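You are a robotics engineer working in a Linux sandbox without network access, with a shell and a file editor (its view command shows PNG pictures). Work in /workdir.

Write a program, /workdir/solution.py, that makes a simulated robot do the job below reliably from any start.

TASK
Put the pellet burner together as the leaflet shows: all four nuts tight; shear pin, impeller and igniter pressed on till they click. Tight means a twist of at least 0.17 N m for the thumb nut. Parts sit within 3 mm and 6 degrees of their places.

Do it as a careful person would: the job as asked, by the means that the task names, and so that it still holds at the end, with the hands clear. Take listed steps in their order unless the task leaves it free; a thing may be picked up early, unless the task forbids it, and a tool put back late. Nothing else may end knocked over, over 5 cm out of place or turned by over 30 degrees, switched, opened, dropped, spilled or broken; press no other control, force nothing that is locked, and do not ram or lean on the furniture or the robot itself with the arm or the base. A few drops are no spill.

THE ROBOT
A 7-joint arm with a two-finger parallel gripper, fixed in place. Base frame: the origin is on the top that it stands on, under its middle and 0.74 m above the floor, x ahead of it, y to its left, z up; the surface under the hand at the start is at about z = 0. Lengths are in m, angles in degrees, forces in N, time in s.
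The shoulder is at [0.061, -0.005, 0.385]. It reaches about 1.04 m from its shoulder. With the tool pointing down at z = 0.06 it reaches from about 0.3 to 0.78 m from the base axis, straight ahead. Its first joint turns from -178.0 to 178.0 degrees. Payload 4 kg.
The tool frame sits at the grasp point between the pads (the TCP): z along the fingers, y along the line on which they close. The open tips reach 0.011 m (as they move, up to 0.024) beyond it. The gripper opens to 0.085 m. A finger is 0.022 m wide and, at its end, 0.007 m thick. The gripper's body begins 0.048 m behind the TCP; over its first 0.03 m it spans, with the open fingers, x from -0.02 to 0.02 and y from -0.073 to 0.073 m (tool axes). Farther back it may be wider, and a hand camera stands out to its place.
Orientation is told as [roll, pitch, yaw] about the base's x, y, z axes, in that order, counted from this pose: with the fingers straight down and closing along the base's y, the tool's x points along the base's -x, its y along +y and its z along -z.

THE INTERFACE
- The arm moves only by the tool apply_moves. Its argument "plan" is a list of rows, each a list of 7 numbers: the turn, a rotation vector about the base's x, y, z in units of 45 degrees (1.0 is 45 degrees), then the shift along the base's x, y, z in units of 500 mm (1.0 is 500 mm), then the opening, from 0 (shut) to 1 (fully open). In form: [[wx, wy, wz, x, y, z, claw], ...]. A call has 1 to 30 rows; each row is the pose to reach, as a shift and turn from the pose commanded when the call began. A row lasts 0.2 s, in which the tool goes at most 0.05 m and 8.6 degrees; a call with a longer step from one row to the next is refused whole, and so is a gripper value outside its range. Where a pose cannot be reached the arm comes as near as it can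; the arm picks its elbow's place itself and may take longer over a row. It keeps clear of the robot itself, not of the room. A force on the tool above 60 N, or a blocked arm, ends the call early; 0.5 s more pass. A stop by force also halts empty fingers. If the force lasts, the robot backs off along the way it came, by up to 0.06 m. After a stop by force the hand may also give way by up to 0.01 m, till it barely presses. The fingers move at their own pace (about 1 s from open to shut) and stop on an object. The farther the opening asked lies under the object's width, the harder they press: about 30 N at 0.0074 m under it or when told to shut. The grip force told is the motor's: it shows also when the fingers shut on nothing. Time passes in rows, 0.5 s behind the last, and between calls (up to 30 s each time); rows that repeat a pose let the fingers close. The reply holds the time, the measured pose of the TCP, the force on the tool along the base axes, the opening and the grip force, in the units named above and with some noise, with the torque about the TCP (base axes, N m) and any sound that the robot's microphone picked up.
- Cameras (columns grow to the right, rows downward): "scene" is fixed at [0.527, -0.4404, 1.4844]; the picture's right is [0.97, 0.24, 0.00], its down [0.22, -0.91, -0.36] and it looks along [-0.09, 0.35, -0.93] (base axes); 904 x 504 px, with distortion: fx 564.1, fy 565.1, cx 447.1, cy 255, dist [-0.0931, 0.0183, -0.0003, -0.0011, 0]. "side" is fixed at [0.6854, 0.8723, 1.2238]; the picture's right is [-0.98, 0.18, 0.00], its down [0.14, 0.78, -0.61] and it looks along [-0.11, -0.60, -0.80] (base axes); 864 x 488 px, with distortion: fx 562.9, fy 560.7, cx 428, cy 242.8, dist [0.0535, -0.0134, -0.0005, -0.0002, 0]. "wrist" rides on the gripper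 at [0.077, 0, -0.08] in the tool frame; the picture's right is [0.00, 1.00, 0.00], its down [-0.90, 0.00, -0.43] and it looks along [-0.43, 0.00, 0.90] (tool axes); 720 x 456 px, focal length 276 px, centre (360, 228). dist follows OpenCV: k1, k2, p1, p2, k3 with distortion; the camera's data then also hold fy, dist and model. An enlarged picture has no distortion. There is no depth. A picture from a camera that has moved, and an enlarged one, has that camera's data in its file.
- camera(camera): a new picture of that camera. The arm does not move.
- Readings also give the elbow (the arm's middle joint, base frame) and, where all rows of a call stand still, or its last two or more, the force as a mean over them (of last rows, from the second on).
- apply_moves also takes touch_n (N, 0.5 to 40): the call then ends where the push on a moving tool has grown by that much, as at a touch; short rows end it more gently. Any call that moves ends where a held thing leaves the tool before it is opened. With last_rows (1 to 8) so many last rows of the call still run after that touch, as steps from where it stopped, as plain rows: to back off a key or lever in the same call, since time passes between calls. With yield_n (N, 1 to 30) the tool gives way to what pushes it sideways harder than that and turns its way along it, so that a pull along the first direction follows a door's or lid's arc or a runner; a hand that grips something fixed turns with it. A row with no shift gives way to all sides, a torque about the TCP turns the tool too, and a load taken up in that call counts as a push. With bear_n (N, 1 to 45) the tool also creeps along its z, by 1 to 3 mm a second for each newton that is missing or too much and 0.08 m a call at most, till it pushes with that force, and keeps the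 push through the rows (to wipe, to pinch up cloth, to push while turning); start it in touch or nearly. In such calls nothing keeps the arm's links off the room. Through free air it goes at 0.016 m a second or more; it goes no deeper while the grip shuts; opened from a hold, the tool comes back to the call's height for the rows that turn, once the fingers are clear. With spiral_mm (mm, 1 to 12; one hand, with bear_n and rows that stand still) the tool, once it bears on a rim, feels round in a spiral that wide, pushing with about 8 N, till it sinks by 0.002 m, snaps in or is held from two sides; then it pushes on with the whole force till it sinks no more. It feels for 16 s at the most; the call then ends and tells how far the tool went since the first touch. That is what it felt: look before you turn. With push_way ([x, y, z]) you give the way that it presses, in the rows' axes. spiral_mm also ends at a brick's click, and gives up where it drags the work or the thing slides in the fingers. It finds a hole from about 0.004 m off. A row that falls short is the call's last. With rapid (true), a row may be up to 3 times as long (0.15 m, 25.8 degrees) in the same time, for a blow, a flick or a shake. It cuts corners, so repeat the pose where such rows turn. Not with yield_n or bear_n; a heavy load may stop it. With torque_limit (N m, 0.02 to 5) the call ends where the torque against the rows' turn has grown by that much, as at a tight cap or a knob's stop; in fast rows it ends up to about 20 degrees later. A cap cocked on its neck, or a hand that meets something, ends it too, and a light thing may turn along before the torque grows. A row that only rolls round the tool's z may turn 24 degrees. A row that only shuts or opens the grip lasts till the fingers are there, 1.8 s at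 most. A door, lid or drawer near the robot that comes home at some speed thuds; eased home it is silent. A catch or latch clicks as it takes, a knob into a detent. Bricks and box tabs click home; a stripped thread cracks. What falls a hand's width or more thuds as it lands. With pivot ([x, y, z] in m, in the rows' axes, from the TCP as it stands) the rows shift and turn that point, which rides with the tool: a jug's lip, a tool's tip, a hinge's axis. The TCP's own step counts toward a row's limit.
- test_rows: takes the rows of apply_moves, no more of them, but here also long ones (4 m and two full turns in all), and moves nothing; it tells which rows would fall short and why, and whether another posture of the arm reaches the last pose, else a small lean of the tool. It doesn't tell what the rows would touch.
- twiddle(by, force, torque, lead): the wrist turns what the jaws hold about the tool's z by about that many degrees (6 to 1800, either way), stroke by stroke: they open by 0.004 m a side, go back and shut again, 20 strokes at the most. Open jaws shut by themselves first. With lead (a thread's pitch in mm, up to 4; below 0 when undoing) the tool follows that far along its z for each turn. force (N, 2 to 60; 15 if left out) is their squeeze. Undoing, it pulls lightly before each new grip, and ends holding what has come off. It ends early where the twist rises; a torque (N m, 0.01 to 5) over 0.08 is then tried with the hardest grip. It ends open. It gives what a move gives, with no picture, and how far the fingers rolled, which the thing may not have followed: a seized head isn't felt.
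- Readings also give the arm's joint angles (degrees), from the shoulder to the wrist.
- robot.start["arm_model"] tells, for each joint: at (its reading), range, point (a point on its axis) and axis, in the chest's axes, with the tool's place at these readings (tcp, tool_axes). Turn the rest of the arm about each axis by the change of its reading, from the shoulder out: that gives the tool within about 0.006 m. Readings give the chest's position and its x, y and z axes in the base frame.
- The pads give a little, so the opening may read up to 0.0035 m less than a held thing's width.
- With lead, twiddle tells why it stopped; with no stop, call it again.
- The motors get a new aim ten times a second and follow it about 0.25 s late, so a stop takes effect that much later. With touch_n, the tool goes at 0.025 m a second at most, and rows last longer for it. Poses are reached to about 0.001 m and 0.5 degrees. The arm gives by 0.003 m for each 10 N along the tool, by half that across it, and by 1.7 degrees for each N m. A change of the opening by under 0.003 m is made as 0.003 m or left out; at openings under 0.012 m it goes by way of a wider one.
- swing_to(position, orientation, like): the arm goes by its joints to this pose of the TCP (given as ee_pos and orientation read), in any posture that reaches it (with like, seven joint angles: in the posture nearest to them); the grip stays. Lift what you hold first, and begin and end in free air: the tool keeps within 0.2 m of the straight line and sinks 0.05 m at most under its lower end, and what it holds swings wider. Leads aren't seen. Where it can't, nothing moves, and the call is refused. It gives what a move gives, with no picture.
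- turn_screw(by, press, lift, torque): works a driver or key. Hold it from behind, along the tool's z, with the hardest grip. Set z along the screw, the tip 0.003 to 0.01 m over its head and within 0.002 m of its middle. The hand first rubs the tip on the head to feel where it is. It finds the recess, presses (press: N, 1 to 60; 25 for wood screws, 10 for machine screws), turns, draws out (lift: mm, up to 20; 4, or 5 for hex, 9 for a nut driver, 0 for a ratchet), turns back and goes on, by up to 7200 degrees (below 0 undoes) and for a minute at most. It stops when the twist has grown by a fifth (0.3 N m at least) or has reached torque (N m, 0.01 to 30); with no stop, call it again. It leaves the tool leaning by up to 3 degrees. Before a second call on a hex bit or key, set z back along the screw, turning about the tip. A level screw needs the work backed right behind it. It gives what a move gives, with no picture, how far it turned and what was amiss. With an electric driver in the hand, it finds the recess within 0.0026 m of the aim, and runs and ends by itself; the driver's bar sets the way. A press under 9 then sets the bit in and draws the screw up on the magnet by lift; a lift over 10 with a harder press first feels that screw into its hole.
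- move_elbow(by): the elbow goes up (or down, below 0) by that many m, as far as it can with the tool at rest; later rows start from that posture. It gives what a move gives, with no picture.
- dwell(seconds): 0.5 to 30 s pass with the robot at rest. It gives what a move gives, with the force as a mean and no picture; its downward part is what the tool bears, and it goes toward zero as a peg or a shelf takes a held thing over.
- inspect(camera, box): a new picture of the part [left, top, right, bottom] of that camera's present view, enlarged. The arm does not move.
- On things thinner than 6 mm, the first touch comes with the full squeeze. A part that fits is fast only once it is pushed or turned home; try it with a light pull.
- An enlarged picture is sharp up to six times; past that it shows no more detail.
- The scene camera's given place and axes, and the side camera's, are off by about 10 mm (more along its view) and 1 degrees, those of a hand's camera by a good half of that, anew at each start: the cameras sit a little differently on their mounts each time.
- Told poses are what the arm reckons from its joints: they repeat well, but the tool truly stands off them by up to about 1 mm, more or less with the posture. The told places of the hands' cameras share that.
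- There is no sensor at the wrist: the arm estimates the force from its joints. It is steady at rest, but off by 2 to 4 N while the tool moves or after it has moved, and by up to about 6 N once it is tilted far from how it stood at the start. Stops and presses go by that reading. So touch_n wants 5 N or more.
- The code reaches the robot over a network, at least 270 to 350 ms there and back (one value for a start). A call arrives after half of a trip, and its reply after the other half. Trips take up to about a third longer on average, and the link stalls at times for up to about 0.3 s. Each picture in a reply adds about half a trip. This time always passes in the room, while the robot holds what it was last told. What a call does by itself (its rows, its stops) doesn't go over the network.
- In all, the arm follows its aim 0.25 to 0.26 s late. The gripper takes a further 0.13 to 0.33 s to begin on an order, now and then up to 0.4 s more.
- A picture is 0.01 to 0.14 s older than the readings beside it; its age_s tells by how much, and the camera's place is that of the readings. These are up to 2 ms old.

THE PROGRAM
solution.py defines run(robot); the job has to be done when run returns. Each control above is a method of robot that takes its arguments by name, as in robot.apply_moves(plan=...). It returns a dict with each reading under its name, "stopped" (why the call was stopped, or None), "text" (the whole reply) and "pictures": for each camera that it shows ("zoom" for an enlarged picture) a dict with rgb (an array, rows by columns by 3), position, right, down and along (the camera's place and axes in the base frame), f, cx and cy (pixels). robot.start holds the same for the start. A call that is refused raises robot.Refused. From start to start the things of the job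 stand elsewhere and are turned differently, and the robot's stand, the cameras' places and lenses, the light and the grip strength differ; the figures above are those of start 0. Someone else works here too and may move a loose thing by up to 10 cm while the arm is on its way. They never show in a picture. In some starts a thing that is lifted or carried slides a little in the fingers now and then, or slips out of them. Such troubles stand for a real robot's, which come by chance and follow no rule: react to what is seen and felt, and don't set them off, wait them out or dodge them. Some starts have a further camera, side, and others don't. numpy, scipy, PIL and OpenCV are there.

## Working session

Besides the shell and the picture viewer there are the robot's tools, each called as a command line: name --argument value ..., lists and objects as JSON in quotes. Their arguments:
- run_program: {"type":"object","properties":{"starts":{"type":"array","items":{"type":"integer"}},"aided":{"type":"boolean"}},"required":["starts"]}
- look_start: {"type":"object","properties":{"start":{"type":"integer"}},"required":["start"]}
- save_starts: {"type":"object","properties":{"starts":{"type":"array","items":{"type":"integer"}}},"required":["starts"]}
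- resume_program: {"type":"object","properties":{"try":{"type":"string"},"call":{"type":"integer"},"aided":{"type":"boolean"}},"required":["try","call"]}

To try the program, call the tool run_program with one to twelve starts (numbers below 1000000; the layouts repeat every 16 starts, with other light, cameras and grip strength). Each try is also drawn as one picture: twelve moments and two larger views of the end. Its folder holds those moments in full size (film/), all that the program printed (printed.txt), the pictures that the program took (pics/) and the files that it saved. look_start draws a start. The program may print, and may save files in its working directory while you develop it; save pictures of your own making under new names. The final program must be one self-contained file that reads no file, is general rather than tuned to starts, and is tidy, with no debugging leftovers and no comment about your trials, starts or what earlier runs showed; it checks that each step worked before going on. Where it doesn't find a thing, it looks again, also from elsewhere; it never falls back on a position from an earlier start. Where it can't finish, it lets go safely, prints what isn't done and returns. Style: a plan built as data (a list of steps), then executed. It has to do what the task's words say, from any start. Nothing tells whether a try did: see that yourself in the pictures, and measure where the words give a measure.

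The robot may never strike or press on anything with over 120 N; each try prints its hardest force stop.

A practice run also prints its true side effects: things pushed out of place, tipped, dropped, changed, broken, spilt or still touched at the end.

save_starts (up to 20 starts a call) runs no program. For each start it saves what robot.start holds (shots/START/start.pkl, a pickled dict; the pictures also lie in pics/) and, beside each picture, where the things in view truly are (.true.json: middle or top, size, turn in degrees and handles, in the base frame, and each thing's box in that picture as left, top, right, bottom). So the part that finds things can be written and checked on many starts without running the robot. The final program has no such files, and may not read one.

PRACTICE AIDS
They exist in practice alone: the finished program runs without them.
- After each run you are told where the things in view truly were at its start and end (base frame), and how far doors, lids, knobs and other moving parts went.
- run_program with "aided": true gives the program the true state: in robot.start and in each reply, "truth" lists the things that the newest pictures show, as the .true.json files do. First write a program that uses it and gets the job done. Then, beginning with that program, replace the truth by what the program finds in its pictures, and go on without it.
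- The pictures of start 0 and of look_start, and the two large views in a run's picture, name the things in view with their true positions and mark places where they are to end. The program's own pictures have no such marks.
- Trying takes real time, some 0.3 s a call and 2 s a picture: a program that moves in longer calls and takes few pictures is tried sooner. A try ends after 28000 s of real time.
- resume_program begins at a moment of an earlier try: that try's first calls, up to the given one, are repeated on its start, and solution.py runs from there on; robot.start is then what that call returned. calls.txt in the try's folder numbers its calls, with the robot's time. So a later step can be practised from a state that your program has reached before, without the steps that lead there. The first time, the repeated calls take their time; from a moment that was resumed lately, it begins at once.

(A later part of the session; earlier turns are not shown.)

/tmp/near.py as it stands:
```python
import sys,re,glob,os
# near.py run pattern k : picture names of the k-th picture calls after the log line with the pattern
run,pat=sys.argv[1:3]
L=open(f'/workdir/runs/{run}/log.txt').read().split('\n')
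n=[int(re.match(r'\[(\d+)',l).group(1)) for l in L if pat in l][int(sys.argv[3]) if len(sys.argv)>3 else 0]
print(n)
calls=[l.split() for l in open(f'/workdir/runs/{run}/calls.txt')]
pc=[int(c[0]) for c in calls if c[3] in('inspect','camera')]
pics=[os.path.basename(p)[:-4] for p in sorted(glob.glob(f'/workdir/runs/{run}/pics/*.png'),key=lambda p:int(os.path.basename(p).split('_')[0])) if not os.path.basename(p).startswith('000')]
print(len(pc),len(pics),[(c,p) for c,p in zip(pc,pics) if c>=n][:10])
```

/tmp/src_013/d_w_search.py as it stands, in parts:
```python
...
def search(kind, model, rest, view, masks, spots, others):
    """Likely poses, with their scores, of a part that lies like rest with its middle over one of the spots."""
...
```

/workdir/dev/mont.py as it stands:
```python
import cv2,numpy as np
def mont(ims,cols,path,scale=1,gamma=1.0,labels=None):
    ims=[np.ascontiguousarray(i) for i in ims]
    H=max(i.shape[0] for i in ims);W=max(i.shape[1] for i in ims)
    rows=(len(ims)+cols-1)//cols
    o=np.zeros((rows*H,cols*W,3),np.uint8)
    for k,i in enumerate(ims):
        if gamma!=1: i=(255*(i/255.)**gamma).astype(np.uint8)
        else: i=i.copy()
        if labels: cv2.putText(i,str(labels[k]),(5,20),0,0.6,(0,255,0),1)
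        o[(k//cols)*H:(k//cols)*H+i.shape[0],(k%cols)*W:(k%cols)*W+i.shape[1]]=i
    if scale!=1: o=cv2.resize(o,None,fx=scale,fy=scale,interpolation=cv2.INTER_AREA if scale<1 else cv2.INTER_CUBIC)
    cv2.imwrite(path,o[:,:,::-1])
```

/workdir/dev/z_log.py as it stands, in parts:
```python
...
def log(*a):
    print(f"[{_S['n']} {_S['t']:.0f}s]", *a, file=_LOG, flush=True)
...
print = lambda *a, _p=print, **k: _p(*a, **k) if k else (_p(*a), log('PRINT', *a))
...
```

```bash
cd /workdir; ls /tmp/*.png | head -80; ls runs
```

```text
/tmp/a.png
/tmp/au-1_0.png
/tmp/au-1_180.png
/tmp/au1_0.png
/tmp/au1_180.png
/tmp/b.png
/tmp/bearing.png
/tmp/c.png
/tmp/cover.png
/tmp/d.png
/tmp/e.png
/tmp/fan.png
/tmp/funnel.png
/tmp/guard.png
/tmp/impeller.png
/tmp/leaf0.png
/tmp/leaf1.png
/tmp/leaf2.png
/tmp/m.png
/tmp/motor.png
/tmp/nut.png
/tmp/sc0.png
/tmp/sc1.png
/tmp/sc2.png
/tmp/sc3.png
/tmp/spreader.png
/tmp/t.png
002_start0
003_start1
004_start1
005_start1
006_start0
006_start1
006_start2
006_start3
007_start10
007_start11
007_start12
007_start13
007_start14
007_start15
007_start4
007_start5
007_start6
007_start7
007_start8
007_start9
008_start1
009_start0
009_start1
009_start2
009_start3
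010_start0
010_start1
010_start2
011_start0
011_start1
011_start10
011_start4
011_start6
011_start8
012_start0
012_start1
012_start2
012_start4
012_start6
012_start8
013_start0
013_start2
013_start4
013_start6
013_start8
013_start9
014_start0
014_start3
014_start5
014_start8
```

View /tmp/leaf0.png

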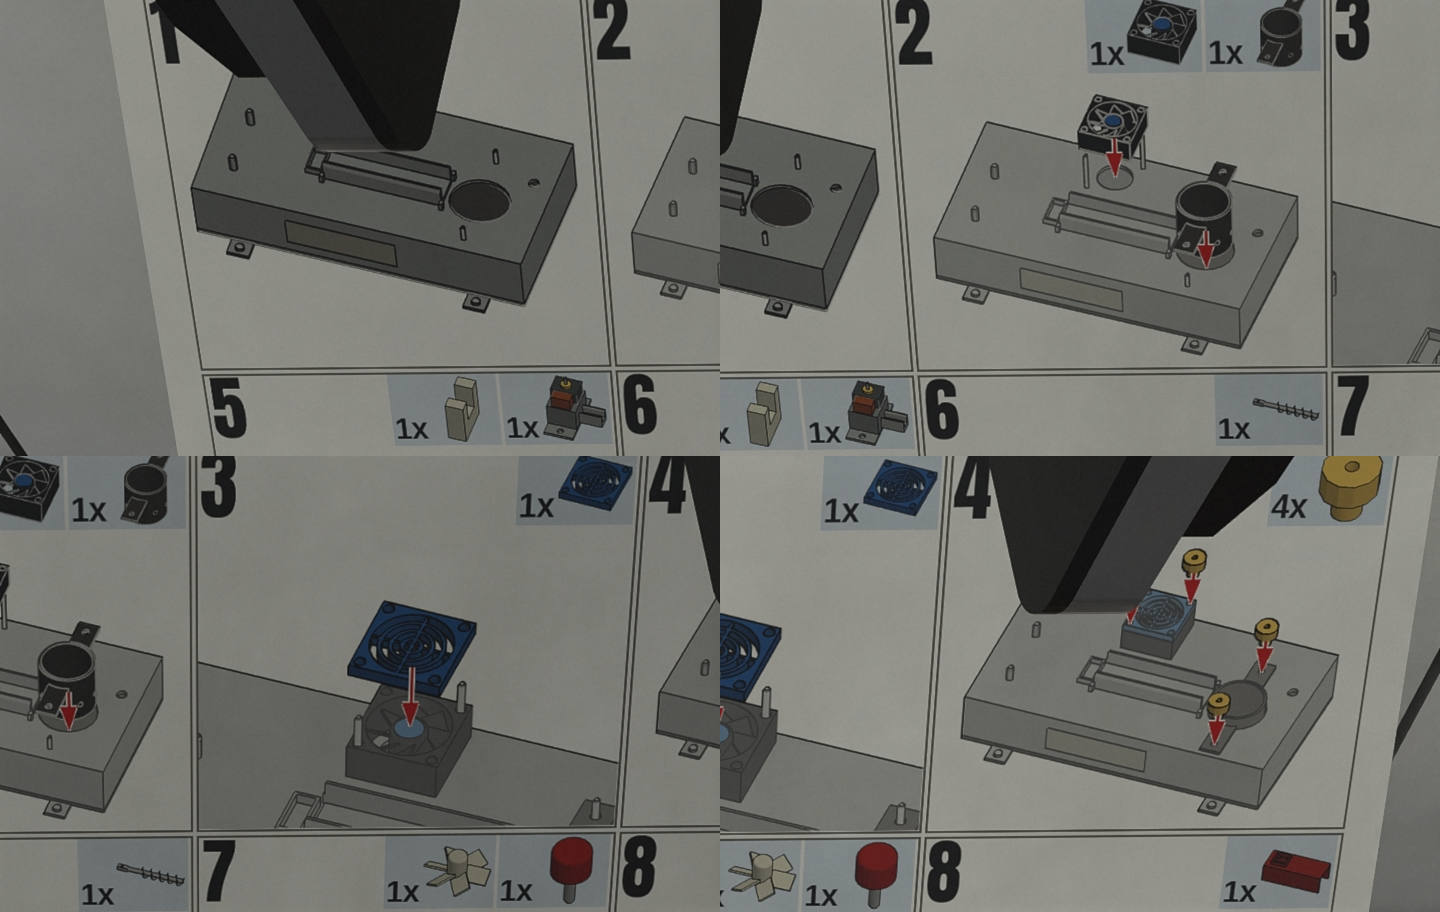

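View /tmp/leaf1.png

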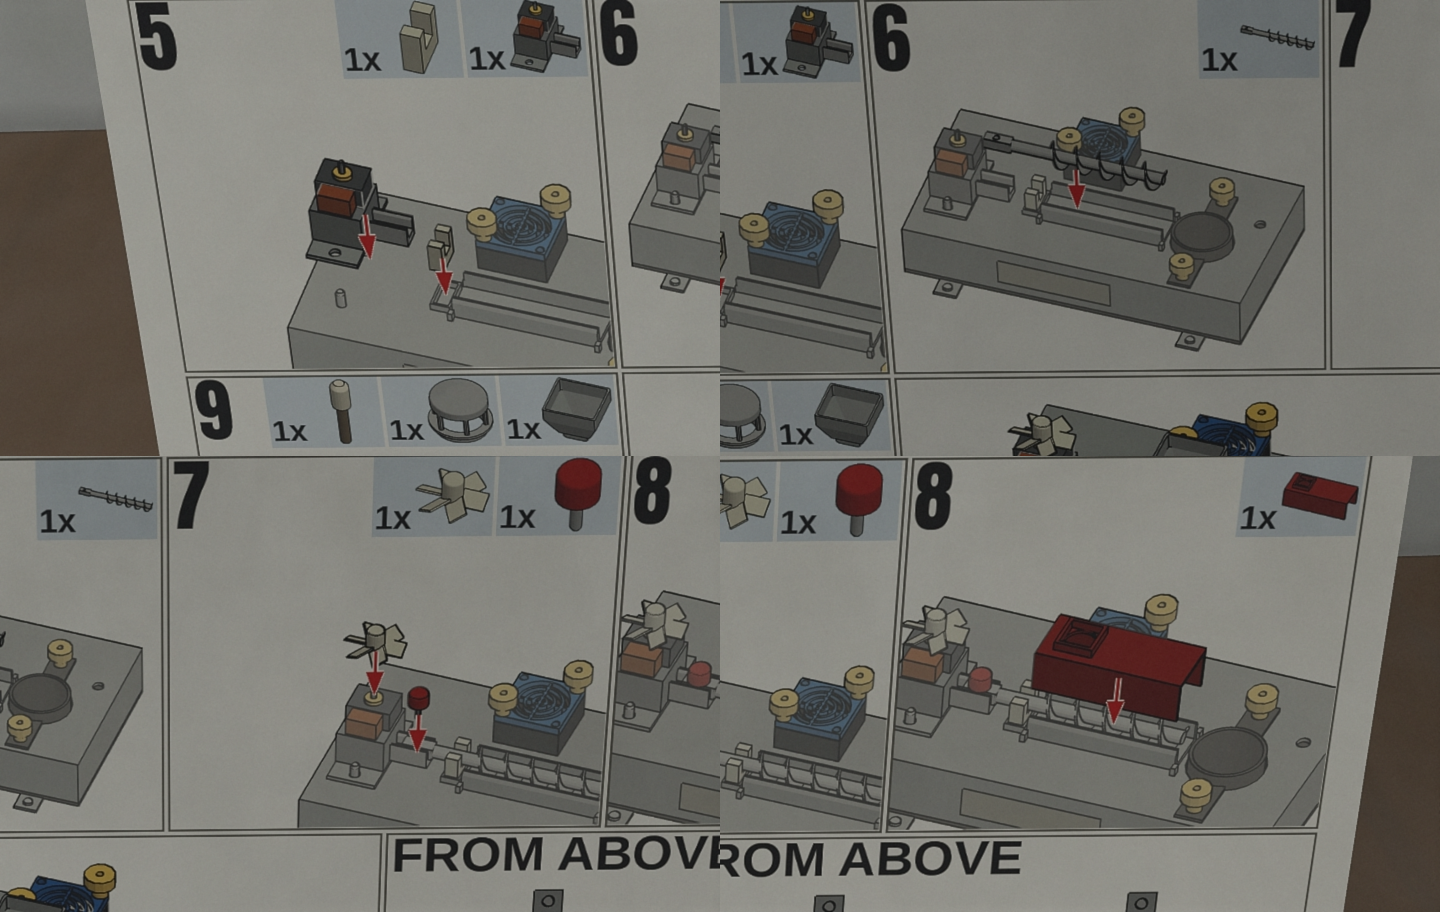

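```bash
cd /workdir; cat dev/joint.py dev/lib.py; cat src/d_vision.py; python /tmp/near.py 014_start3 "gauge d[-2.7"
```

```text
"""development: joint fit of shape parameters over logged refit / sits pictures"""
import sys; sys.path.insert(0,'/workdir/dev')
from lib import *
def picmap(run):
    calls=[l.split() for l in open(f'/workdir/runs/{run}/calls.txt')]
    pc=[int(c[0]) for c in calls if len(c)>3 and c[3] in('inspect','camera')]
    pics=[p for p in sorted(glob.glob(f'/workdir/runs/{run}/pics/*.png'),key=lambda p:int(os.path.basename(p).split('_')[0])) if not os.path.basename(p).startswith('000')]
    return dict(zip(pc,pics))
def parse_pose(s):
    x,y,z,r,yaw=re.search(r'\((\S+) (\S+) (\S+) \| \[(.*?)\] (\S+)\)',s).groups()
    return pose(np.array([x,y,z],float)*MM,turn([0,0,float(yaw)])@turn([*map(float,r.split()),0]))
def collect(name,runs=None,least=0.7):
    out=[]
    for d in runs or sorted(glob.glob('/workdir/runs/01*')):
        run=os.path.basename(d)
        if not os.path.exists(f'/workdir/runs/{run}/log.txt'): continue
        try: mount,ch=runmount(run)
        except Exception: continue
        pm=picmap(run); w=0.085
        for l in open(f'/workdir/runs/{run}/log.txt'):
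            m=re.match(r'\[(\d+) ',l)
            if not m: continue
            n=int(m.group(1)); ww=re.search(r' w (\d+\.\d) g ',l)
            if ww: w=float(ww.group(1))*MM
            m=re.search(rf'(refit|sits) {name} (?:True )?(\d\.\d+)',l)
            if m and float(m.group(2))>least and n in pm:
                T=parse_pose(l); T=ch@T if m.group(1)=='sits' else T
                out.append([View(loadpic(pm[n]),mount,w),T,f'{run}:{n}:{m.group(1)}',ch])
    return out
def esamples(model,T,view,gap,others):
    eye,e=apply(inverse(T),view.eye),model.edges
    f1,f2=(((eye-e[:,:3])*e[:,k:k+3]).sum(1)>0 for k in(6,9)); ok=np.where(e[:,12]>0,f1!=f2,f1|f2)
    a,b=(view.project(apply(T,e[:,k:k+3])) for k in(0,3)); L=np.linalg.norm(a-b,axis=1)
    n=np.where(ok,np.clip(np.round(L/gap),1,400),0).astype(int); ix=np.repeat(np.arange(len(e)),n); t=np.concatenate([(np.arange(k)+.5)/k for k in n if k])
    P=e[ix,:3]+(e[ix,3:6]-e[ix,:3])*t[:,None]; ok=~model.hides(eye,P)&view.sees(apply(T,P),others); d=unit(b-a)[ix]
    return ix[ok],t[ok],np.c_[-d[ok,1],d[ok,0]]
def joint(build,par,free,data,reaches=(2,1.5,1,0.8,0.6,0.6),stray=spread(3,3,0.5,0.5,0.5,3),others=lambda d:()):
    par=dict(par); p0=dict(par); T0=[d[1] for d in data]
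    for R in reaches:
        model=build(par); de=[(build({**par,k:par[k]+0.01}).edges[:,:6]-model.edges[:,:6])/0.01 for k in free]
        rows=[]; N=len(free)+6*len(data)
        for i,d in enumerate(data):
            v,T=d[:2]; ix,t,nr=esamples(model,T,v,4,others(d)); e=model.edges
            P=apply(T,e[ix,:3]+(e[ix,3:6]-e[ix,:3])*t[:,None]); uv=v.project(P); depth=v.local(P)[:,2]; px=v.pixel(apply(T,model.middle))
            off,clear=find_edges(v,uv,nr,max(R*MM/px,1.8)); lat=np.c_[nr,-((uv-v.centre)/v.f*nr).sum(1)]@v.camera[:3,:3].T
            J=np.zeros((len(P),N))
            for k,D in enumerate(de): J[:,k]=(((D[ix,:3]+(D[ix,3:]-D[ix,:3])*t[:,None])@T[:3,:3].T)*lat).sum(1)
            J[:,len(free)+6*i:len(free)+6*i+6]=np.hstack([lat,np.cross(P-apply(T,model.middle),lat)])
            rows.append((J,off*depth/v.f,clear/(0.15*MM+0.2*depth/v.f)**2*0.1))
        J,miss,w=(np.concatenate(c) for c in zip(*rows))
        stiff=np.r_[np.full(len(free),1/2**2),np.tile(1/stray**2,len(data))]
        strain=np.r_[[par[k]-p0[k] for k in free],np.concatenate([np.r_[apply(d[1],model.middle)-apply(G,model.middle),np.radians(turn_of(d[1]@inverse(G)))] for d,G in zip(data,T0)])]
        s=robust_solve(J,miss,w,0.4*R*MM,stiff,strain)
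        for k,x in zip(free,s): par[k]+=x
        for i,d in enumerate(data):
            x=s[len(free)+6*i:][:6]; d[1]=shifted(turned(d[1],np.degrees(x[3:]),apply(d[1],model.middle)),x[:3])
    print(' '.join(f'{k}={par[k]:.2f}' for k in free), 'match %.3f'%np.mean([match(build(par),d[1],[d[0]],others(d))[0] for d in data]))
    return par
def crops(model,data,at,half=(110,80),z=3,cols=4):
    out=[]
    for d in data:
        im=draw(d[0],[(model,d[1])]); c=d[0].project(apply(d[1],np.array(at)*MM)).astype(int)
        im=np.pad(im,((200,200),(200,200),(0,0))); x,y=np.clip(c+200-half,0,[700,500])
        out.append(cv2.resize(im[y:y+2*half[1],x:x+2*half[0]],None,fx=z,fy=z,interpolation=cv2.INTER_NEAREST))
    mont(out,cols,'/tmp/m.png',1,1)
import pickle,sys,glob,time,json,os
for f in sorted(glob.glob('/workdir/src/[a-y]_*.py')): exec(compile(open(f).read(),f,'exec'))
from mont import mont
np.set_printoptions(precision=3,suppress=True,linewidth=170)
def draw(view,items,gamma=0.75,others=()):
    im=(255*(view.rgb/255.)**gamma).astype(np.uint8)
    for k,(model,T) in enumerate(items):
        pts,_=outline(model,T,view,3*view.pixel(apply(T,model.middle)),others)
        for u in view.project(apply(T,pts)): im[int(u[1]),int(u[0])]=[(0,255,0),(255,0,255),(255,255,0)][k%3]
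    return im
def show(T): return f"({T[0,3]*1e3:.2f} {T[1,3]*1e3:.2f} {T[2,3]*1e3:.2f} | {np.round(turn_of(pose(yaw=-yaw_of(T))@T)[:2],2)} yaw {yaw_of(T):.2f})"
import re
def loadpic(png):
    d=json.load(open(png[:-4]+'.json')); d['rgb']=cv2.imread(png)[:,:,::-1].copy(); return d
def runpics(folder):
    return [(os.path.basename(p)[:-4],loadpic(p)) for p in sorted(glob.glob(folder+'/pics/*.png')) if not os.path.basename(p).startswith('000')]
def surveydir(k): return sorted(glob.glob(f'/workdir/runs/00[678]_start{k}'))[-1]
def truth(k):
    out=[]
    for f in sorted(glob.glob(f'/workdir/shots/{k}/pics/*.true.json')):
        for t in json.load(open(f))['things']:
            if not any(o['name']==t['name'] and o['centre']==t['centre'] for o in out): out.append(t)
    return out
def mosaics(k):
    """survey views emulated as 2x mosaics"""
    cal=pickle.load(open('/workdir/dev/cal.pkl','rb')); P=[p for n,p in runpics(surveydir(k))]; out=[]
    for s in range(4):
        full=dict(P[5*s]); im=cv2.resize(full['rgb'],None,fx=2,fy=2,interpolation=cv2.INTER_CUBIC)
        for t in P[5*s+1:5*s+5]:
            z=2*full['f']/t['f']; A=np.array([[z,0,2*full['cx']-z*t['cx']+0.5*z-0.5],[0,z,2*full['cy']-z*t['cy']+0.5*z-0.5]])
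            w=cv2.warpAffine(t['rgb'],A,(1440,912),flags=cv2.INTER_LINEAR); m=cv2.warpAffine(np.full((456,720),255,np.uint8),A,(1440,912))>254
            im[m]=w[m]
        full.update(rgb=im,f=2*full['f'],cx=2*full['cx'],cy=2*full['cy']); out.append(View(full,cal[k][1],0.085))
    return cal[k][0],out
def runmount(run):
    l=[x for x in open(f'/workdir/runs/{run}/log.txt') if 'set_up' in x][0]
    m=re.findall(r'\[([^\]]*)\]',l.split('mount')[1]); c=re.search(r'\((\S+) (\S+) \S+ \| \[.*?\] (\S+)\)',l).groups()
    return pose(np.array(m[0].split(),float)*MM,turn(np.array(m[1].split(),float))),pose([float(c[0])*MM,float(c[1])*MM,0.06],yaw=float(c[2]))
# ---------------------------------------------------------------- pictures and fitting

WRIST_CAMERA = pose([0.077, 0, -0.07935], np.array([[0, -0.90275, -0.43016], [1, 0, 0], [0, -0.43016, 0.90275]]))
WRIST_F, WRIST_SIZE = 276.1, np.array([720.0, 456.0])


class Camera:
    """The wrist camera, whose true place is its told place moved by mount."""

    def __init__(self, told, mount, opening, f=WRIST_F, centre=WRIST_SIZE / 2, size=WRIST_SIZE):
        self.told, self.tool = told, told @ inverse(WRIST_CAMERA)
        self.f, self.centre, self.size = f, centre, size
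        self.fingers = (finger_model(round(opening, 3)), self.tool)
        self.set_mount(mount)

    def set_mount(self, mount):
        self.camera = self.told @ mount
        self.eye = self.camera[:3, 3]

    def local(self, points):
        return (points - self.eye) @ self.camera[:3, :3]

    def project(self, points):
        q = self.local(points)
        return q[..., :2] / np.maximum(q[..., 2:], 1e-3) * self.f + self.centre

    def pixel(self, point):
        """The size of a pixel at this point."""
        return max(self.local(point)[2], 0.02) / self.f

    def inside(self, uv, margin=2):
        return np.all((uv > margin) & (uv < self.size - margin), axis=-1)

    def on_level(self, uv, z):
        rays = np.c_[(uv - self.centre) / self.f, np.ones(len(uv))] @ self.camera[:3, :3].T
        return self.eye + rays * ((z - self.eye[2]) / np.minimum(rays[:, 2:], -1e-3))

    def sees(self, points, others=()):
        """Which points lie in the picture and behind neither the fingers nor the other (model, pose) pairs."""
        seen = self.inside(self.project(points))
        for (model, T), grow in [(self.fingers, 1 * MM)] + [(other, -0.25 * MM) for other in others]:
            back = inverse(T)
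            eye, local = apply(back, self.eye), apply(back, points)
            ways = unit(local - eye)
            near = seen & (np.linalg.norm(np.cross(ways, model.middle - eye), axis=1) < model.radius + 2 * MM)
            if near.any():
                seen[near] = ~model.hides(eye, local[near], grow)
        return seen


class View(Camera):
    """A wrist picture."""

    def __init__(self, picture, mount, opening):
        axes = np.stack([picture['right'], picture['down'], picture['along']], 1)
        self.rgb = np.asarray(picture['rgb'])
        super().__init__(pose(picture['position'], Rotation.from_matrix(axes).as_matrix()), mount, opening, picture['f'],
                         np.array([picture['cx'], picture['cy']]), np.array(self.rgb.shape[1::-1]))
        self.fields = {}

    def log(self):
        return cv2.GaussianBlur(np.log(self.rgb.astype(np.float32) + 20), (0, 0), 0.7)

    def slope(self, axis):
        return cv2.Sobel(self.log, cv2.CV_32F, 1 - axis, axis, scale=0.125)

    def grain(self):
        return float(np.median(np.linalg.norm(self.slope(0)[::3, ::3], axis=2))) + 0.002

    def directions(self):
        """At each pixel: the edge's direction as a doubled-angle vector, and how clear the edge is."""
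        gx, gy = self.slope(0), self.slope(1)
        xx, yy, xy = (gx * gx).sum(2), (gy * gy).sum(2), (gx * gy).sum(2)
        return np.dstack([xx - yy, 2 * xy, xx + yy]) / (xx + yy + (3 * self.grain) ** 2)[..., None]

    def covered(self, things, margin=2):
        """A mask of the pixels that the (model, pose) pairs cover."""
        mask = np.zeros(self.rgb.shape[:2], np.uint8)
        for model, T in things:
            for solid in model.solids:
                corners = apply(T, solid.corners)
                if self.local(corners)[:, 2].max() > 0.02:
                    uv = np.clip(self.project(corners), -20000, 20000)
                    cv2.fillConvexPoly(mask, cv2.convexHull(np.int32(uv)), 1)
        return cv2.dilate(mask, np.ones((2 * margin + 1,) * 2, np.uint8)) > 0

    def field(self, blur):
        """The edges' directions, blurred over that many pixels and without those of the fingers."""
        blur = round(1.2 ** round(np.log(max(blur, 0.6)) / np.log(1.2)), 2)
        if blur not in self.fields:
            blurred = cv2.GaussianBlur(self.directions, (0, 0), blur)
            self.fields[blur] = blurred[..., :2] / (0.6 * blurred[..., 2:] + 0.4) * ~self.covered([self.fingers])[..., None]
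        return self.fields[blur]


def sample(image, u, v):
    return cv2.remap(image, np.float32(u - 0.5), np.float32(v - 0.5), cv2.INTER_LINEAR)


def outline(model, T, view, gap, others=None):
    """Points (in the model's frame) every gap along the edges that the view shows, and the edges' normals in the
    picture.  With others None, only the model itself may hide them."""
    eye, e = apply(inverse(T), view.eye), model.edges
    first, second = (((eye - e[:, :3]) * e[:, k:k + 3]).sum(1) > 0 for k in (6, 9))
    e = e[np.where(e[:, 12] > 0, first != second, first | second)]
    along = e[:, 3:6] - e[:, :3]
    length = np.linalg.norm(np.cross(along, unit(eye - e[:, :3])), axis=1) + 1e-9
    ends = np.cumsum(length)
    marks = np.arange(gap / 2, ends[-1], gap)
    index = np.searchsorted(ends, marks)
    points = e[index, 3:6] - along[index] * ((ends[index] - marks) / length[index])[:, None]
    keep = ~model.hides(eye, points)
    if others is not None:
        keep &= view.sees(apply(T, points), others)
    points, along = points[keep], unit(along[index][keep])
    way = unit(view.project(apply(T, points + 1e-4 * along)) - view.project(apply(T, points)))
    return points, np.c_[-way[:, 1], way[:, 0]]


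def doubled(normals):
    return np.c_[normals[:, 0] ** 2 - normals[:, 1] ** 2, 2 * normals[:, 0] * normals[:, 1]]


def scan(model, T, shifts, view, blur, gap, others=None):
    """How well the model's edges match the picture at pose T moved by each of the shifts (1 is perfect)."""
    points, normals = outline(model, T, view, gap, others)
    if len(points) < 5:
        return np.zeros(len(shifts))
    q = np.float32(view.local(apply(T, points)))
    directions = view.field(blur / view.pixel(apply(T, model.middle)))
    wanted, scores = np.float32(doubled(normals) - doubled(normals).mean(0)).ravel(), []
    for part in np.array_split(np.float32(shifts @ view.camera[:3, :3]), len(shifts) // 2000 + 1):
        scale = view.f / np.maximum(q[:, 2] + part[:, 2:], 1e-3)
        u, v = ((q[:, k] + part[:, k:k + 1]) * scale + view.centre[k] for k in (0, 1))
        scores.append(sample(directions, u, v).reshape(len(part), -1) @ wanted / len(points))
    return np.concatenate(scores)


def grid(*spans, step):
    """All points within plus or minus the spans."""
    axes = [np.arange(-int(span / step), int(span / step) + 1) * step for span in spans]
    return np.stack(np.meshgrid(*axes, indexing='ij'), -1).reshape(-1, len(spans))


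def find_edges(view, uv, normals, reach):
    """Offset along each normal to the likeliest edge within reach pixels, and how clear that edge is."""
    steps = np.arange(-np.ceil(reach) - 1, np.ceil(reach) + 1.1, 0.5)
    across = np.c_[normals[:, 1], -normals[:, 0]]
    spots = uv[:, None] + normals[:, None] * steps[:, None]
    profile = sum(sample(view.log, *np.moveaxis(spots + k * across[:, None], 2, 0)) for k in (-1.5, 0, 1.5)) / 3
    slope = np.linalg.norm(profile[:, 2:] - profile[:, :-2], axis=2)
    before, here, after, steps = slope[:, :-2], slope[:, 1:-1], slope[:, 2:], steps[2:-2]
    merit = np.where((here >= before) & (here > after), np.sqrt(here) * np.exp(-1.4 * (steps / reach) ** 2), 0)
    best = (np.arange(len(uv)), merit.argmax(1))
    bend = np.minimum(before[best] - 2 * here[best] + after[best], -1e-9)
    clear = np.clip((here[best] - 1.5 * view.grain) / (8 * view.grain), 0, 1) * (merit[best] > 0)
    return steps[best[1]] + np.clip(0.25 * (before[best] - after[best]) / bend, -0.5, 0.5), clear


def edge_misses(model, T, view, reach, others):
    """Edge points, the normals of their planes of sight, how far beside them the picture's edges lie, weights."""
    pixel = view.pixel(apply(T, model.middle))
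    gap = max(3 * pixel, model.radius / 60)
    points, normals = outline(model, T, view, gap, others)
    if len(points) == 0:
        return np.zeros((0, 3)), np.zeros((0, 3)), np.zeros(0), np.zeros(0)
    points = apply(T, points)
    uv, depth = view.project(points), view.local(points)[:, 2]
    offset, clear = find_edges(view, uv, normals, max(reach / pixel, 1.8))
    lateral = np.c_[normals, -((uv - view.centre) / view.f * normals).sum(1)] @ view.camera[:3, :3].T
    noise = 0.15 * MM + 0.2 * depth / view.f
    return points, lateral, offset * depth / view.f, clear * gap / (5 * MM) / noise ** 2


def robust_solve(J, miss, weight, scale, stiffness, strain):
    """Least squares that disregards misses well beyond scale, with a spring on each unknown."""
    step = np.zeros(J.shape[1])
    for soft in (4, 2, 1, 1, 1):
        w = weight / (1 + ((miss - J @ step) / (soft * scale)) ** 2) ** 2
        step = np.linalg.solve(J.T @ (J * w[:, None]) + np.diag(stiffness), J.T @ (w * miss) - stiffness * strain)
    return step


def spread(x, y, z, roll, pitch, yaw):
    """How far a fit may stray from its first guess: mm along and degrees about three axes."""
    return np.r_[np.array([x, y, z]) * MM, np.radians([roll, pitch, yaw])]


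def refine(model, T, views, stray, reaches, others=(), axes=np.eye(3), guess=None, pivot=None):
    """Moves pose T until the model's edges lie on those of the views; stray tells how far from guess, in axes."""
    guess = T if guess is None else guess
    pivot = model.middle if pivot is None else pivot
    for reach in reaches:
        found = [edge_misses(model, T, view, reach * MM, others) for view in views]
        points, lateral, miss, weight = (np.concatenate(column) for column in zip(*found))
        centre = apply(T, pivot)
        J = np.hstack([lateral @ axes, np.cross(points - centre, lateral) @ axes])
        strain = np.r_[(centre - apply(guess, pivot)) @ axes, np.radians(turn_of(T @ inverse(guess))) @ axes]
        scale = max(0.4 * reach * MM, 0.7 * min(view.pixel(centre) for view in views))
        step = robust_solve(J, miss, weight, scale, 1 / stray ** 2, strain)
        T = shifted(turned(T, np.degrees(axes @ step[3:]), centre), axes @ step[:3])
    return T


def match(model, T, views, others=()):
    """The share of the model's visible edges that the views bear out, and the share of them that is visible."""
    hits, seen, whole = 0.0, 0, 0
    for view in views:
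        pixel = view.pixel(apply(T, model.middle))
        gap = max(2 * pixel, model.radius / 60)
        points, normals = outline(model, T, view, gap)
        shown = view.sees(apply(T, points), others)
        whole += len(points)
        if shown.any():
            uv, normals = view.project(apply(T, points[shown])), normals[shown]
            slack = max(0.35 * MM / pixel, 0.9)
            offset, clear = find_edges(view, uv, normals, 2.5 * slack)
            uv = uv + normals * offset[:, None]
            facing = (unit(sample(view.field(0.8), uv[:, :1], uv[:, 1:])[:, 0]) * doubled(normals)).sum(1)
            hits += (np.minimum(2 * clear, 1) * (facing > 0.75) * np.exp(-0.5 * (offset / slack) ** 2)).sum()
            seen += shown.sum()
    return hits / max(seen, 1), seen / max(whole, 1)


def fit_chassis(view, guess, reach):
    """The chassis' pose in one view whose camera may be off, within about reach of the guess."""
    shifts = grid(reach, reach, reach, step=reach / 7)
    best = shifts[scan(CHASSIS, guess, shifts, view, reach / 10, 8 * MM, ()).argmax()]
    return refine(CHASSIS, shifted(guess, best), [view], spread(10, 10, 10, 1.5, 1.5, 2), (6, 5, 4, 3, 2, 1.5, 1, 1))


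def find_chassis(view):
    """The likeliest pose of the chassis in a view from high above, and how well it matches."""
    below = view.on_level(view.centre[None], DECK * MM)[0]
    shifts = grid(0.6, 0.6, 0, step=0.01)
    shifts = shifts[view.inside(view.project(below + shifts), 20)]
    trials = []
    for yaw in range(0, 360, 3):
        scores = scan(CHASSIS, pose(below, yaw=yaw), shifts, view, 5 * MM, 22 * MM)
        trials.append((scores.max(), pose(below + shifts[scores.argmax()], yaw=yaw)))
    trials.sort(key=lambda trial: -trial[0])
    places = [T @ pose(yaw=half) for _, T in trials[:12] for half in (0, 180)]
    fits = [refine(CHASSIS, T, [view], spread(20, 20, 15, 0.7, 0.7, 5), (14, 10, 7, 5, 3, 3)) for T in places]
    return max(((T, np.prod(np.power(match(CHASSIS, T, [view]), [1, 0.3]))) for T in fits), key=lambda fit: fit[1])


def calibrate(views, fits):
    """The level chassis' pose and the camera's offset from its told place that explain the chassis' fits best."""
    marks = grid(0.16, 0.08, 0, step=0.04)
    shown = [view.inside(view.project(apply(T, marks))) for view, T in zip(views, fits)]
    seen = [view.local(apply(T, marks[keep])) for view, T, keep in zip(views, fits, shown)]

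    def unpack(x):
        return pose([x[0], x[1], DECK * MM], yaw=x[2]), pose(x[3:6], turn(x[6:9]))

    def misses(x):
        chassis, mount = unpack(x)
        rows = [x[3:6] / 0.02, x[6:9] / 2]
        for view, keep, q in zip(views, shown, seen):
            p = apply(inverse(view.told @ mount) @ chassis, marks[keep])
            rows.append(((p[:, :2] / p[:, 2:] - q[:, :2] / q[:, 2:]) / 0.004).ravel())
        return np.concatenate(rows)

    return unpack(least_squares(misses, np.r_[fits[0][:2, 3], yaw_of(fits[0]), np.zeros(6)], x_scale='jac',
                                loss='soft_l1', f_scale=0.5).x)
215
127 127 [(215, '248_zoom'), (220, '254_zoom'), (221, '255_wrist'), (232, '266_zoom'), (244, '280_zoom'), (248, '284_zoom'), (251, '287_zoom'), (252, '288_zoom'), (255, '292_zoom'), (260, '297_zoom')]
```

```bash
cd /workdir; python /tmp/v.py 1 014_start3/pics/248_zoom 014_start3/pics/254_zoom 014_start3/pics/266_zoom 014_start3/pics/243_zoom 2>&1 | tail -3; cat /tmp/v.py; ls runs/014_start3/pics | grep -E "^2[3-6].*png"
```

```text
import sys; sys.path.insert(0,'/workdir/dev')
from lib import *
ims=[cv2.imread(f'/workdir/runs/{p}.png')[:,:,::-1] for p in sys.argv[2:]]
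mont(ims,2,'/tmp/m.png',float(sys.argv[1]),0.7)
235_zoom.png
243_zoom.png
248_zoom.png
254_zoom.png
255_wrist.png
266_zoom.png
```

View /tmp/m.png

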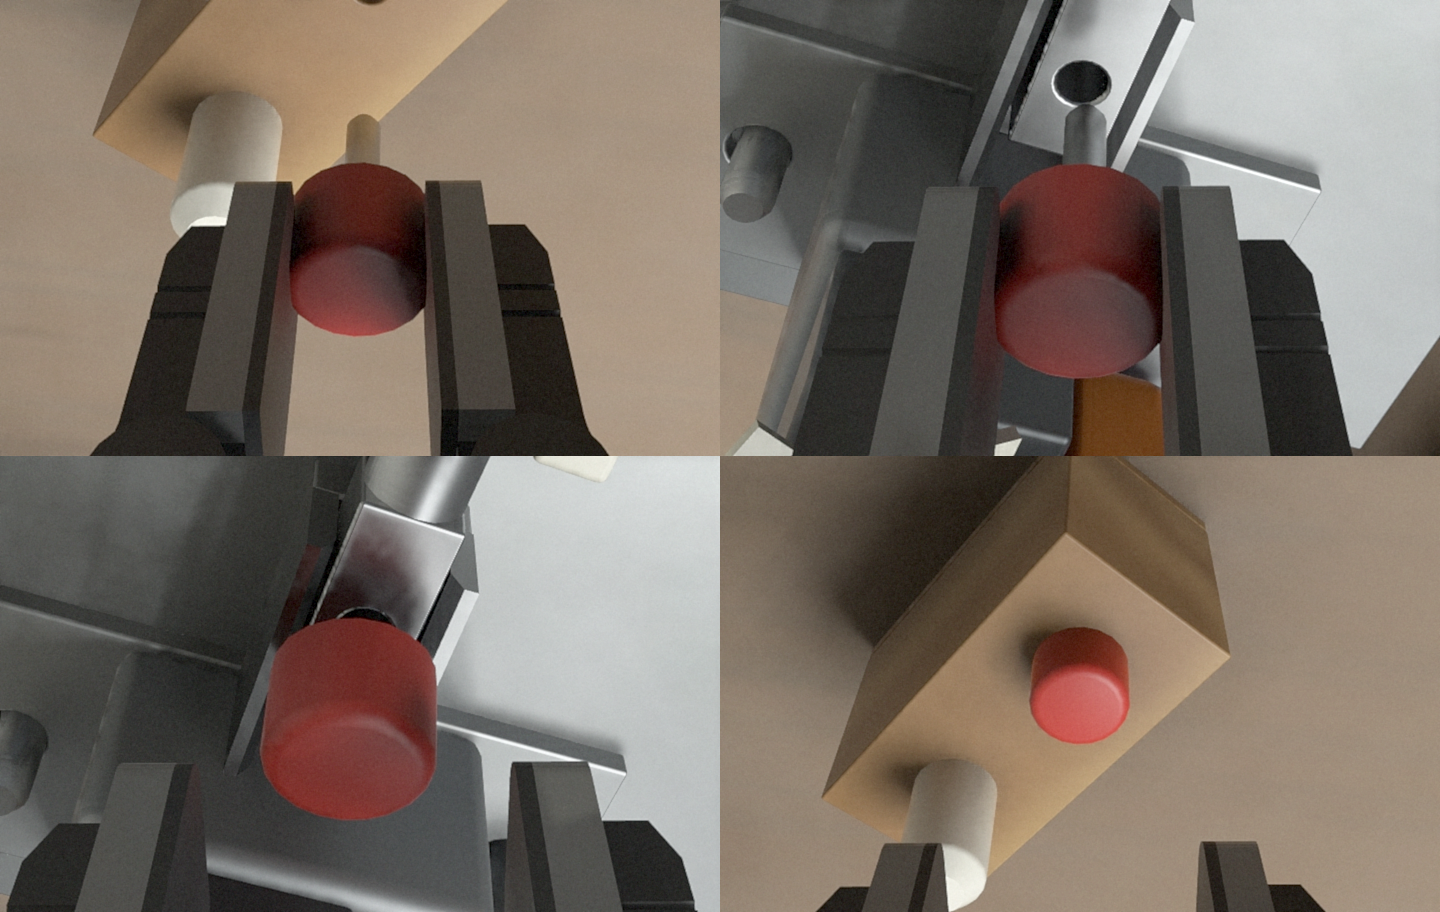

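```bash
cd /workdir; python - <<'E'
import re,glob,numpy as np
for f in sorted(glob.glob('runs/01[1-4]*/log.txt')):
    part=''
    for l in open(f):
        m=re.search(r'== (\w+)',l)
        if m: part=m.group(1)
        m=re.search(r'gauge d\[(.*?)\] r\[(.*?)\].*vs-truth \[(.*?)\]',l)
        if m:
            d,r,v=(np.array(x.split(),float) for x in m.groups())
            if np.linalg.norm(d)>1.8 or np.linalg.norm(r)>2 or np.linalg.norm(v)>2.2: print(f[5:16],part,l.strip()[:150])
E
cat src/b_shapes.py
```

```text
011_start1/ motor [154 282s] gauge d[ 0.98  0.39 -0.48] r[-0.2   0.54  0.02] m [0.57 0.93] vs-truth [1.87 1.09 0.57] yaw 0 tilt 0
011_start1/ auger [176 324s] gauge d[-4.76 -0.2  -5.87] r[  0.11 -15.14   0.54] m [0.47 0.5 ] vs-truth [ 0.13  1.37 -2.71] yaw -1 tilt 9
011_start4/ bearing [150 292s] gauge d[-0.53 -0.24 -0.24] r[ 0.11  0.75 -0.26] m [0.64 0.69] vs-truth [-2.74 -0.04  0.11] yaw 0 tilt 1
011_start4/ auger [213 472s] gauge d[-4.37 -0.11 -6.1 ] r[  0.06 -12.54  -0.08] m [0.48 0.56] vs-truth [ -0.45 -19.04  -3.24] yaw 1 tilt 90
011_start4/ auger [235 519s] gauge d[-2.29 -0.64 -6.04] r[  0.3  -11.92   0.36] m [0.49 0.56] vs-truth [ -0.44 -18.99  -3.68] yaw -0 tilt 90
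011_start4/ auger [257 567s] gauge d[-1.43 -0.78 -3.5 ] r[  0.48 -11.46   0.27] m [0.47 0.56] vs-truth [ -0.42 -18.69  -4.23] yaw -1 tilt 90
011_start8/ bearing [178 327s] gauge d[ 1.38 -0.36  0.87] r[0.03 3.59 0.39] m [0.84 0.82] vs-truth [0.22 0.42 0.16] yaw 0 tilt 1
012_start0/ impeller [186 336s] gauge d[-0.59  0.26 -0.05] r[-0.88 -2.45  0.83] m [0.81 0.62] vs-truth [-0.2   0.76 -0.02] yaw 0 tilt 3
012_start1/ motor [117 227s] gauge d[ 0.76  0.08 -0.27] r[ 0.02  0.52 -0.12] m [0.57 0.91] vs-truth [ 1.86  1.46 -0.02] yaw 0 tilt 0
012_start1/ auger [137 258s] gauge d[2.44 1.46 0.47] r[0.11 0.19 2.05] m [0.72 0.81] vs-truth [2.4  0.78 1.01] yaw -0 tilt 4
012_start1/ auger [142 267s] gauge d[-0.01  0.07 -0.04] r[ 0.06 -0.13  0.04] m [0.65 0.81] vs-truth [2.25 0.2  1.  ] yaw 0 tilt 1
012_start2/ bearing [87 188s] gauge d[-1.86 -0.29 -0.54] r[ 0.17 -0.21 -0.42] m [0.61 0.62] vs-truth [ 0.14 -3.01 -0.8 ] yaw -0 tilt 12
012_start2/ bearing [92 197s] gauge d[ 0.28  0.22 -0.36] r[-0.06  0.21  0.11] m [0.71 0.63] vs-truth [-2.18 -2.6  -0.22] yaw 1 tilt 0
012_start2/ bearing [101 206s] gauge d[ 0.24  0.02 -0.4 ] r[-0.03 -0.01 -0.05] m [0.71 0.64] vs-truth [-2.39 -1.34  0.1 ] yaw 0 tilt 1
012_start2/ auger [164 323s] gauge d[ 2.99  1.37 -0.15] r[ 0.18 -0.16  2.14] m [0.64 0.79] vs-truth [-0.19 -1.57  0.51] yaw 0 tilt 15
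012_start2/ impeller [233 445s] gauge d[-0.14  0.1  -0.05] r[0.35 0.66 2.14] m [0.78 0.63] vs-truth [-0.76 -1.39  0.6 ] yaw 0 tilt 1
012_start4/ auger [129 246s] gauge d[-3.69 -1.56  2.06] r[ 0.67 -0.05  2.09] m [0.68 0.77] vs-truth [-1.19 -0.79  1.55] yaw 0 tilt 15
012_start4/ auger [147 279s] gauge d[-2.54 -1.55  0.24] r[ 1.7  -5.29  1.73] m [0.73 0.75] vs-truth [-0.84 -0.49  0.76] yaw 0 tilt 15
012_start4/ auger [163 310s] gauge d[-3.66 -1.73  0.9 ] r[ 0.34 -0.03  2.31] m [0.75 0.76] vs-truth [-0.88 -1.23  1.3 ] yaw -0 tilt 15
012_start6/ bearing [87 179s] gauge d[ 0.39 -0.02 -0.09] r[0.01 1.37 0.09] m [0.62 0.63] vs-truth [-2.83  0.22 -0.42] yaw 0 tilt 0
012_start6/ bearing [96 188s] gauge d[ 0.03 -0.05  0.05] r[0.01 0.28 0.21] m [0.65 0.64] vs-truth [-2.43  0.25  0.5 ] yaw -0 tilt 1
012_start6/ auger [138 258s] gauge d[4.57 1.49 0.65] r[-1.17  3.82  2.7 ] m [0.72 0.78] vs-truth [-1.78 -0.07  1.06] yaw 0 tilt 1
012_start6/ impeller [213 380s] gauge d[ 0.23 -0.01  0.2 ] r[ 0.06  0.64 -1.44] m [0.8  0.57] vs-truth [-2.13 -0.39  0.49] yaw -1 tilt 1
012_start6/ impeller [225 408s] gauge d[ 0.31 -0.01  0.05] r[ 0.04  1.41 -1.51] m [0.8  0.58] vs-truth [-2.13  0.31  0.28] yaw -1 tilt 2
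012_start6/ impeller [331 620s] gauge d[0.01 0.02 0.04] r[-0.11 -0.06 -0.19] m [0.82 0.58] vs-truth [-2.25 -0.53  0.1 ] yaw 0 tilt 0
012_start6/ impeller [422 812s] gauge d[-0.31 -0.45  0.06] r[ 0.05 -0.    0.03] m [0.8  0.57] vs-truth [-2.36 -0.08 -0.11] yaw 0 tilt 0
013_start0/ nut [220 919s] gauge d[ 0.   -5.29 -0.76] r[17.58  0.84 -0.62] m [0.86 0.82] vs-truth [0.41 0.54 0.33] yaw -0 tilt 1
013_start0/ pin [419 1602s] gauge d[-0.51  0.13  1.78] r[ 0.4  -1.68 -0.23] m [0.75 0.74] vs-truth [-0.8  -1.55 -0.45] yaw -0 tilt 180
013_start4/ fan [60 141s] gauge d[-0.47 -1.62 -0.35] r[ 4.95 -0.21 -2.41] m [0.73 0.95] vs-truth [-1.3   0.16  0.3 ] yaw 0 tilt 0
013_start6/ fan [61 130s] gauge d[-0.52 -0.3   0.23] r[ 0.03 -0.31  0.04] m [0.75 0.93] vs-truth [-1.82 -0.57  1.14] yaw -1 tilt 0
013_start6/ fan [65 137s] gauge d[0.31 0.08 2.65] r[-0.14  0.56 -0.01] m [0.73 0.93] vs-truth [-1.66  0.29  1.41] yaw -0 tilt 0
013_start6/ fan [68 139s] gauge d[-0.25 -0.04  0.3 ] r[ 0.09 -0.15  0.04] m [0.74 0.93] vs-truth [-2.01 -0.28  0.95] yaw -0 tilt 0
013_start6/ guard [110 216s] gauge d[ 0.43 -0.29  0.3 ] r[0.11 0.06 0.  ] m [0.9  0.93] vs-truth [-2.25 -0.52  0.06] yaw 0 tilt 0
013_start6/ nut [250 1001s] gauge d[-0.39 -0.39 -0.03] r[-0.05  0.47  0.07] m [0.42 0.68] vs-truth [ 7.57  9.94 -0.52] yaw 0 tilt 90
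013_start6/ bearing [309 1308s] gauge d[0.03 0.27 1.47] r[-0.14  1.6  -2.01] m [0.63 0.61] vs-truth [-1.25 -0.6   0.59] yaw 2 tilt 0
013_start6/ bearing [313 1316s] gauge d[ 0.08 -0.09  0.  ] r[-0.05  0.06  0.46] m [0.65 0.61] vs-truth [-2.26  0.14 -0.22] yaw 1 tilt 1
013_start6/ motor [333 1347s] gauge d[-0.94 -0.2   0.52] r[-0.13 -0.21 -0.18] m [0.67 0.87] vs-truth [-1.94 -1.11  0.77] yaw 0 tilt 0
013_start6/ impeller [379 1428s] gauge d[-0.24 -0.33 -0.26] r[ 0.1  -0.03 -0.06] m [0.86 0.58] vs-truth [-2.24 -0.6  -0.26] yaw -0 tilt 0
013_start6/ pin [411 1490s] gauge d[ 0.06  0.07 -0.1 ] r[0.03 0.16 0.02] m [0.37 0.75] vs-truth [-1.93 -1.15 -0.97] yaw 0 tilt 1
013_start6/ pin [472 1602s] gauge d[ 0.36 -1.44  0.77] r[-3.02 -2.13  0.04] m [0.79 0.75] vs-truth [-1.14 -0.58  0.9 ] yaw -0 tilt 178
013_start6/ pin [506 1663s] gauge d[ 0.2  -1.33  0.75] r[-2.8  -2.23 -0.03] m [0.8  0.76] vs-truth [-1.44 -0.36  0.61] yaw 0 tilt 177
013_start9/ nut [245 782s] gauge d[-1.9  -1.11  4.53] r[ 0.56  0.84 -1.48] m [0.95 0.71] vs-truth [-0.53 -1.26  0.11] yaw -0 tilt 18
013_start9/ nut [250 792s] gauge d[-1.53 -0.03  0.84] r[ 0.15 -3.19 -0.52] m [0.96 0.72] vs-truth [-0.31 -0.37  0.06] yaw -0 tilt 3
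014_start3/ pin [215 363s] gauge d[-2.7  -0.05  1.77] r[-0.28 -2.62  0.13] m [0.75 0.71] vs-truth [-0.43  2.1  -1.74] yaw 0 tilt 0
014_start3/ pin [220 374s] gauge d[-0.05  0.03 -0.12] r[-0.17 -0.26  0.06] m [0.66 0.71] vs-truth [-0.25  1.71 -1.77] yaw 0 tilt 3
014_start3/ pin [260 449s] gauge d[19.82  6.91 -0.51] r[-9.86 16.71 -1.25] m [0.5  0.84] vs-truth [ -2.28 -14.16  -5.98] yaw 0 tilt 6
014_start3/ pin [292 520s] gauge d[-0.42 -0.07 -0.38] r[ 0.03 -0.33  0.09] m [0.68 0.84] vs-truth [ 2.67  0.15 -0.99] yaw 0 tilt 92
014_start3/ pin [328 641s] gauge d[ 0.37 -0.18 -1.7 ] r[ 2.6  -0.03 -0.92] m [0.83 0.69] vs-truth [ 0.01  0.01 -0.62] yaw 0 tilt 92
014_start3/ pin [347 698s] gauge d[ 4.44 -0.64 -1.7 ] r[ 2.01 15.77  0.81] m [0.68 0.73] vs-truth [ 0.01  0.84 -2.04] yaw 0 tilt 92
014_start3/ pin [367 746s] gauge d[ 4.63  0.01 -2.44] r[-0.01 15.22  0.06] m [0.68 0.7 ] vs-truth [-0.3   0.36 -1.26] yaw 0 tilt 92
014_start3/ pin [387 794s] gauge d[ 2.59 -0.14  0.11] r[-0.29 16.48  0.07] m [0.77 0.7 ] vs-truth [ 0.34 -0.02 -4.59] yaw -0 tilt 92
014_start3/ pin [407 865s] gauge d[-0.61 -0.23 -5.46] r[ -0.01 -12.79   0.12] m [0.81 0.69] vs-truth [ 0.58 -1.29 -1.32] yaw 0 tilt 92
014_start5/ motor [105 201s] gauge d[ 0.41 -0.23  1.9 ] r[ 0.16 -0.38  0.05] m [0.64 0.92] vs-truth [1.14 0.02 1.14] yaw 0 tilt 0
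014_start8/ auger [157 304s] gauge d[-0.11  0.13  1.86] r[-0.79 -0.82 -0.03] m [0.72 0.78] vs-truth [-0.22 -0.33  1.04] yaw -0 tilt 15
# ---------------------------------------------------------------- edge models

@dataclass
class Piece:
    """A convex solid (or, without planes, a line drawn on one).  An edge row holds both ends, the normals of
    both faces, and whether it shows only as an outline."""
    edges: np.ndarray
    planes: np.ndarray = None
    corners: np.ndarray = None
    colour: str = None

    def moved(self, T):
        R, t, e = T[:3, :3], T[:3, 3], self.edges
        edges = np.hstack([apply(T, e[:, 0:3]), apply(T, e[:, 3:6]), e[:, 6:9] @ R.T, e[:, 9:12] @ R.T, e[:, 12:]])
        if self.planes is None:
            return Piece(edges)
        normals = self.planes[:, :3] @ R.T
        return Piece(edges, np.c_[normals, self.planes[:, 3] + normals @ t], apply(T, self.corners), self.colour)


def circle(r, x=0.0, y=0.0, n=24):
    a = np.arange(n) * 2 * np.pi / n
    return np.c_[x + r * np.cos(a), y + r * np.sin(a)]


def rect(x0, x1, y0, y1):
    return np.array([[x0, y0], [x1, y0], [x1, y1], [x0, y1]], float)


def square(half, x=0.0):
    return rect(x - half, x + half, -half, half)


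def loft(foot, z0, top, z1, colour=None, show='fst'):
    """The solid between two outlines; show names the edges to use: foot, sides, top, or the top as an outline only."""
    n = len(foot)
    low, high = np.c_[foot, np.full(n, z0)] * MM, np.c_[top, np.full(n, z1)] * MM
    side = unit(np.cross(np.roll(low, -1, 0) - low, high - low))
    up, flag = np.tile(UP, (n, 1)), np.zeros((n, 1))
    rows = {'f': np.hstack([low, np.roll(low, -1, 0), side, -up, flag]),
            't': np.hstack([high, np.roll(high, -1, 0), side, up, flag]),
            'o': np.hstack([high, np.roll(high, -1, 0), side, up, flag + 1]),
            's': np.hstack([low, high, side, np.roll(side, 1, 0), flag + (n > 4)])}
    planes = np.vstack([np.c_[side, (side * low).sum(1)], [0, 0, 1, z1 * MM], [0, 0, -1, -z0 * MM]])
    return Piece(np.vstack([rows[k] for k in show] or [np.zeros((0, 13))]), planes, np.vstack([low, high]), colour)


def box(x0, x1, y0, y1, z0, z1, colour=None, show='fst'):
    return loft(rect(x0, x1, y0, y1), z0, rect(x0, x1, y0, y1), z1, colour, show)


def cylinder(r, z0, z1, x=0.0, y=0.0, colour=None, show='fst', n=24, top=None):
    return loft(circle(r, x, y, n), z0, circle(top or r, x, y, n), z1, colour, show)


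def line(outline, z, facing=1.0):
    """A closed outline on a level face, such as the rim of a hole."""
    p = np.c_[outline, np.full(len(outline), z)] * MM
    up = np.tile(UP * facing, (len(p), 1))
    return Piece(np.hstack([p, np.roll(p, -1, 0), up, up, np.zeros((len(p), 1))]))


def dotted(starts, ends, gap):
    """Points at most gap apart along line segments."""
    counts = np.ceil(np.linalg.norm(ends - starts, axis=1) / gap).astype(int) + 1
    return np.vstack([np.linspace(a, b, n) for a, b, n in zip(starts, ends, counts)])


class Model:
    def __init__(self, pieces):
        self.pieces = pieces
        self.edges = np.vstack([p.edges for p in pieces])
        self.solids = [p for p in pieces if p.planes is not None]
        self.corners = np.vstack([p.corners for p in self.solids])
        self.low, self.high = self.corners.min(0), self.corners.max(0)
        self.middle = (self.low + self.high) / 2
        self.radius = np.linalg.norm(self.corners - self.middle, axis=1).max()
        self.planes = np.vstack([p.planes for p in self.solids])
        self.first = np.cumsum([0] + [len(p.planes) for p in self.solids[:-1]])

    def wire(self):
        """Points along all edges."""
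        lines = [self.edges[:, :6]]
        for low, high in (np.split(solid.corners, 2) for solid in self.solids):
            lines += [np.hstack(pair) for pair in ((low, high), (low, np.roll(low, 1, 0)), (high, np.roll(high, 1, 0)))]
        lines = np.vstack(lines)
        return np.unique(dotted(lines[:, :3], lines[:, 3:], max(3 * MM, self.radius / 70)).round(4), axis=0)

    def entry(self, eye, points, grow=0.0):
        """For each ray from eye and each solid: the share of the way to its point at which it enters, or inf."""
        normals = self.planes[:, :3]
        rate = (points - eye) @ normals.T
        rate[np.abs(rate) < 1e-12] = 1e-12
        share = (self.planes[:, 3] + grow - normals @ eye) / rate
        enter = np.maximum.reduceat(np.where(rate < 0, share, -np.inf), self.first, axis=1)
        leave = np.minimum.reduceat(np.where(rate > 0, share, np.inf), self.first, axis=1)
        return np.where((enter < leave) & (leave > 0), enter, np.inf)

    def hides(self, eye, points, grow=-0.25 * MM):
        return self.entry(eye, points, grow).min(1) < 1

    def distance(self, points):
        """Roughly how far points lie outside the model; below 0 inside."""
        over = points @ self.planes[:, :3].T - self.planes[:, 3]
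        return np.maximum.reduceat(over, self.first, axis=1).min(1)
```

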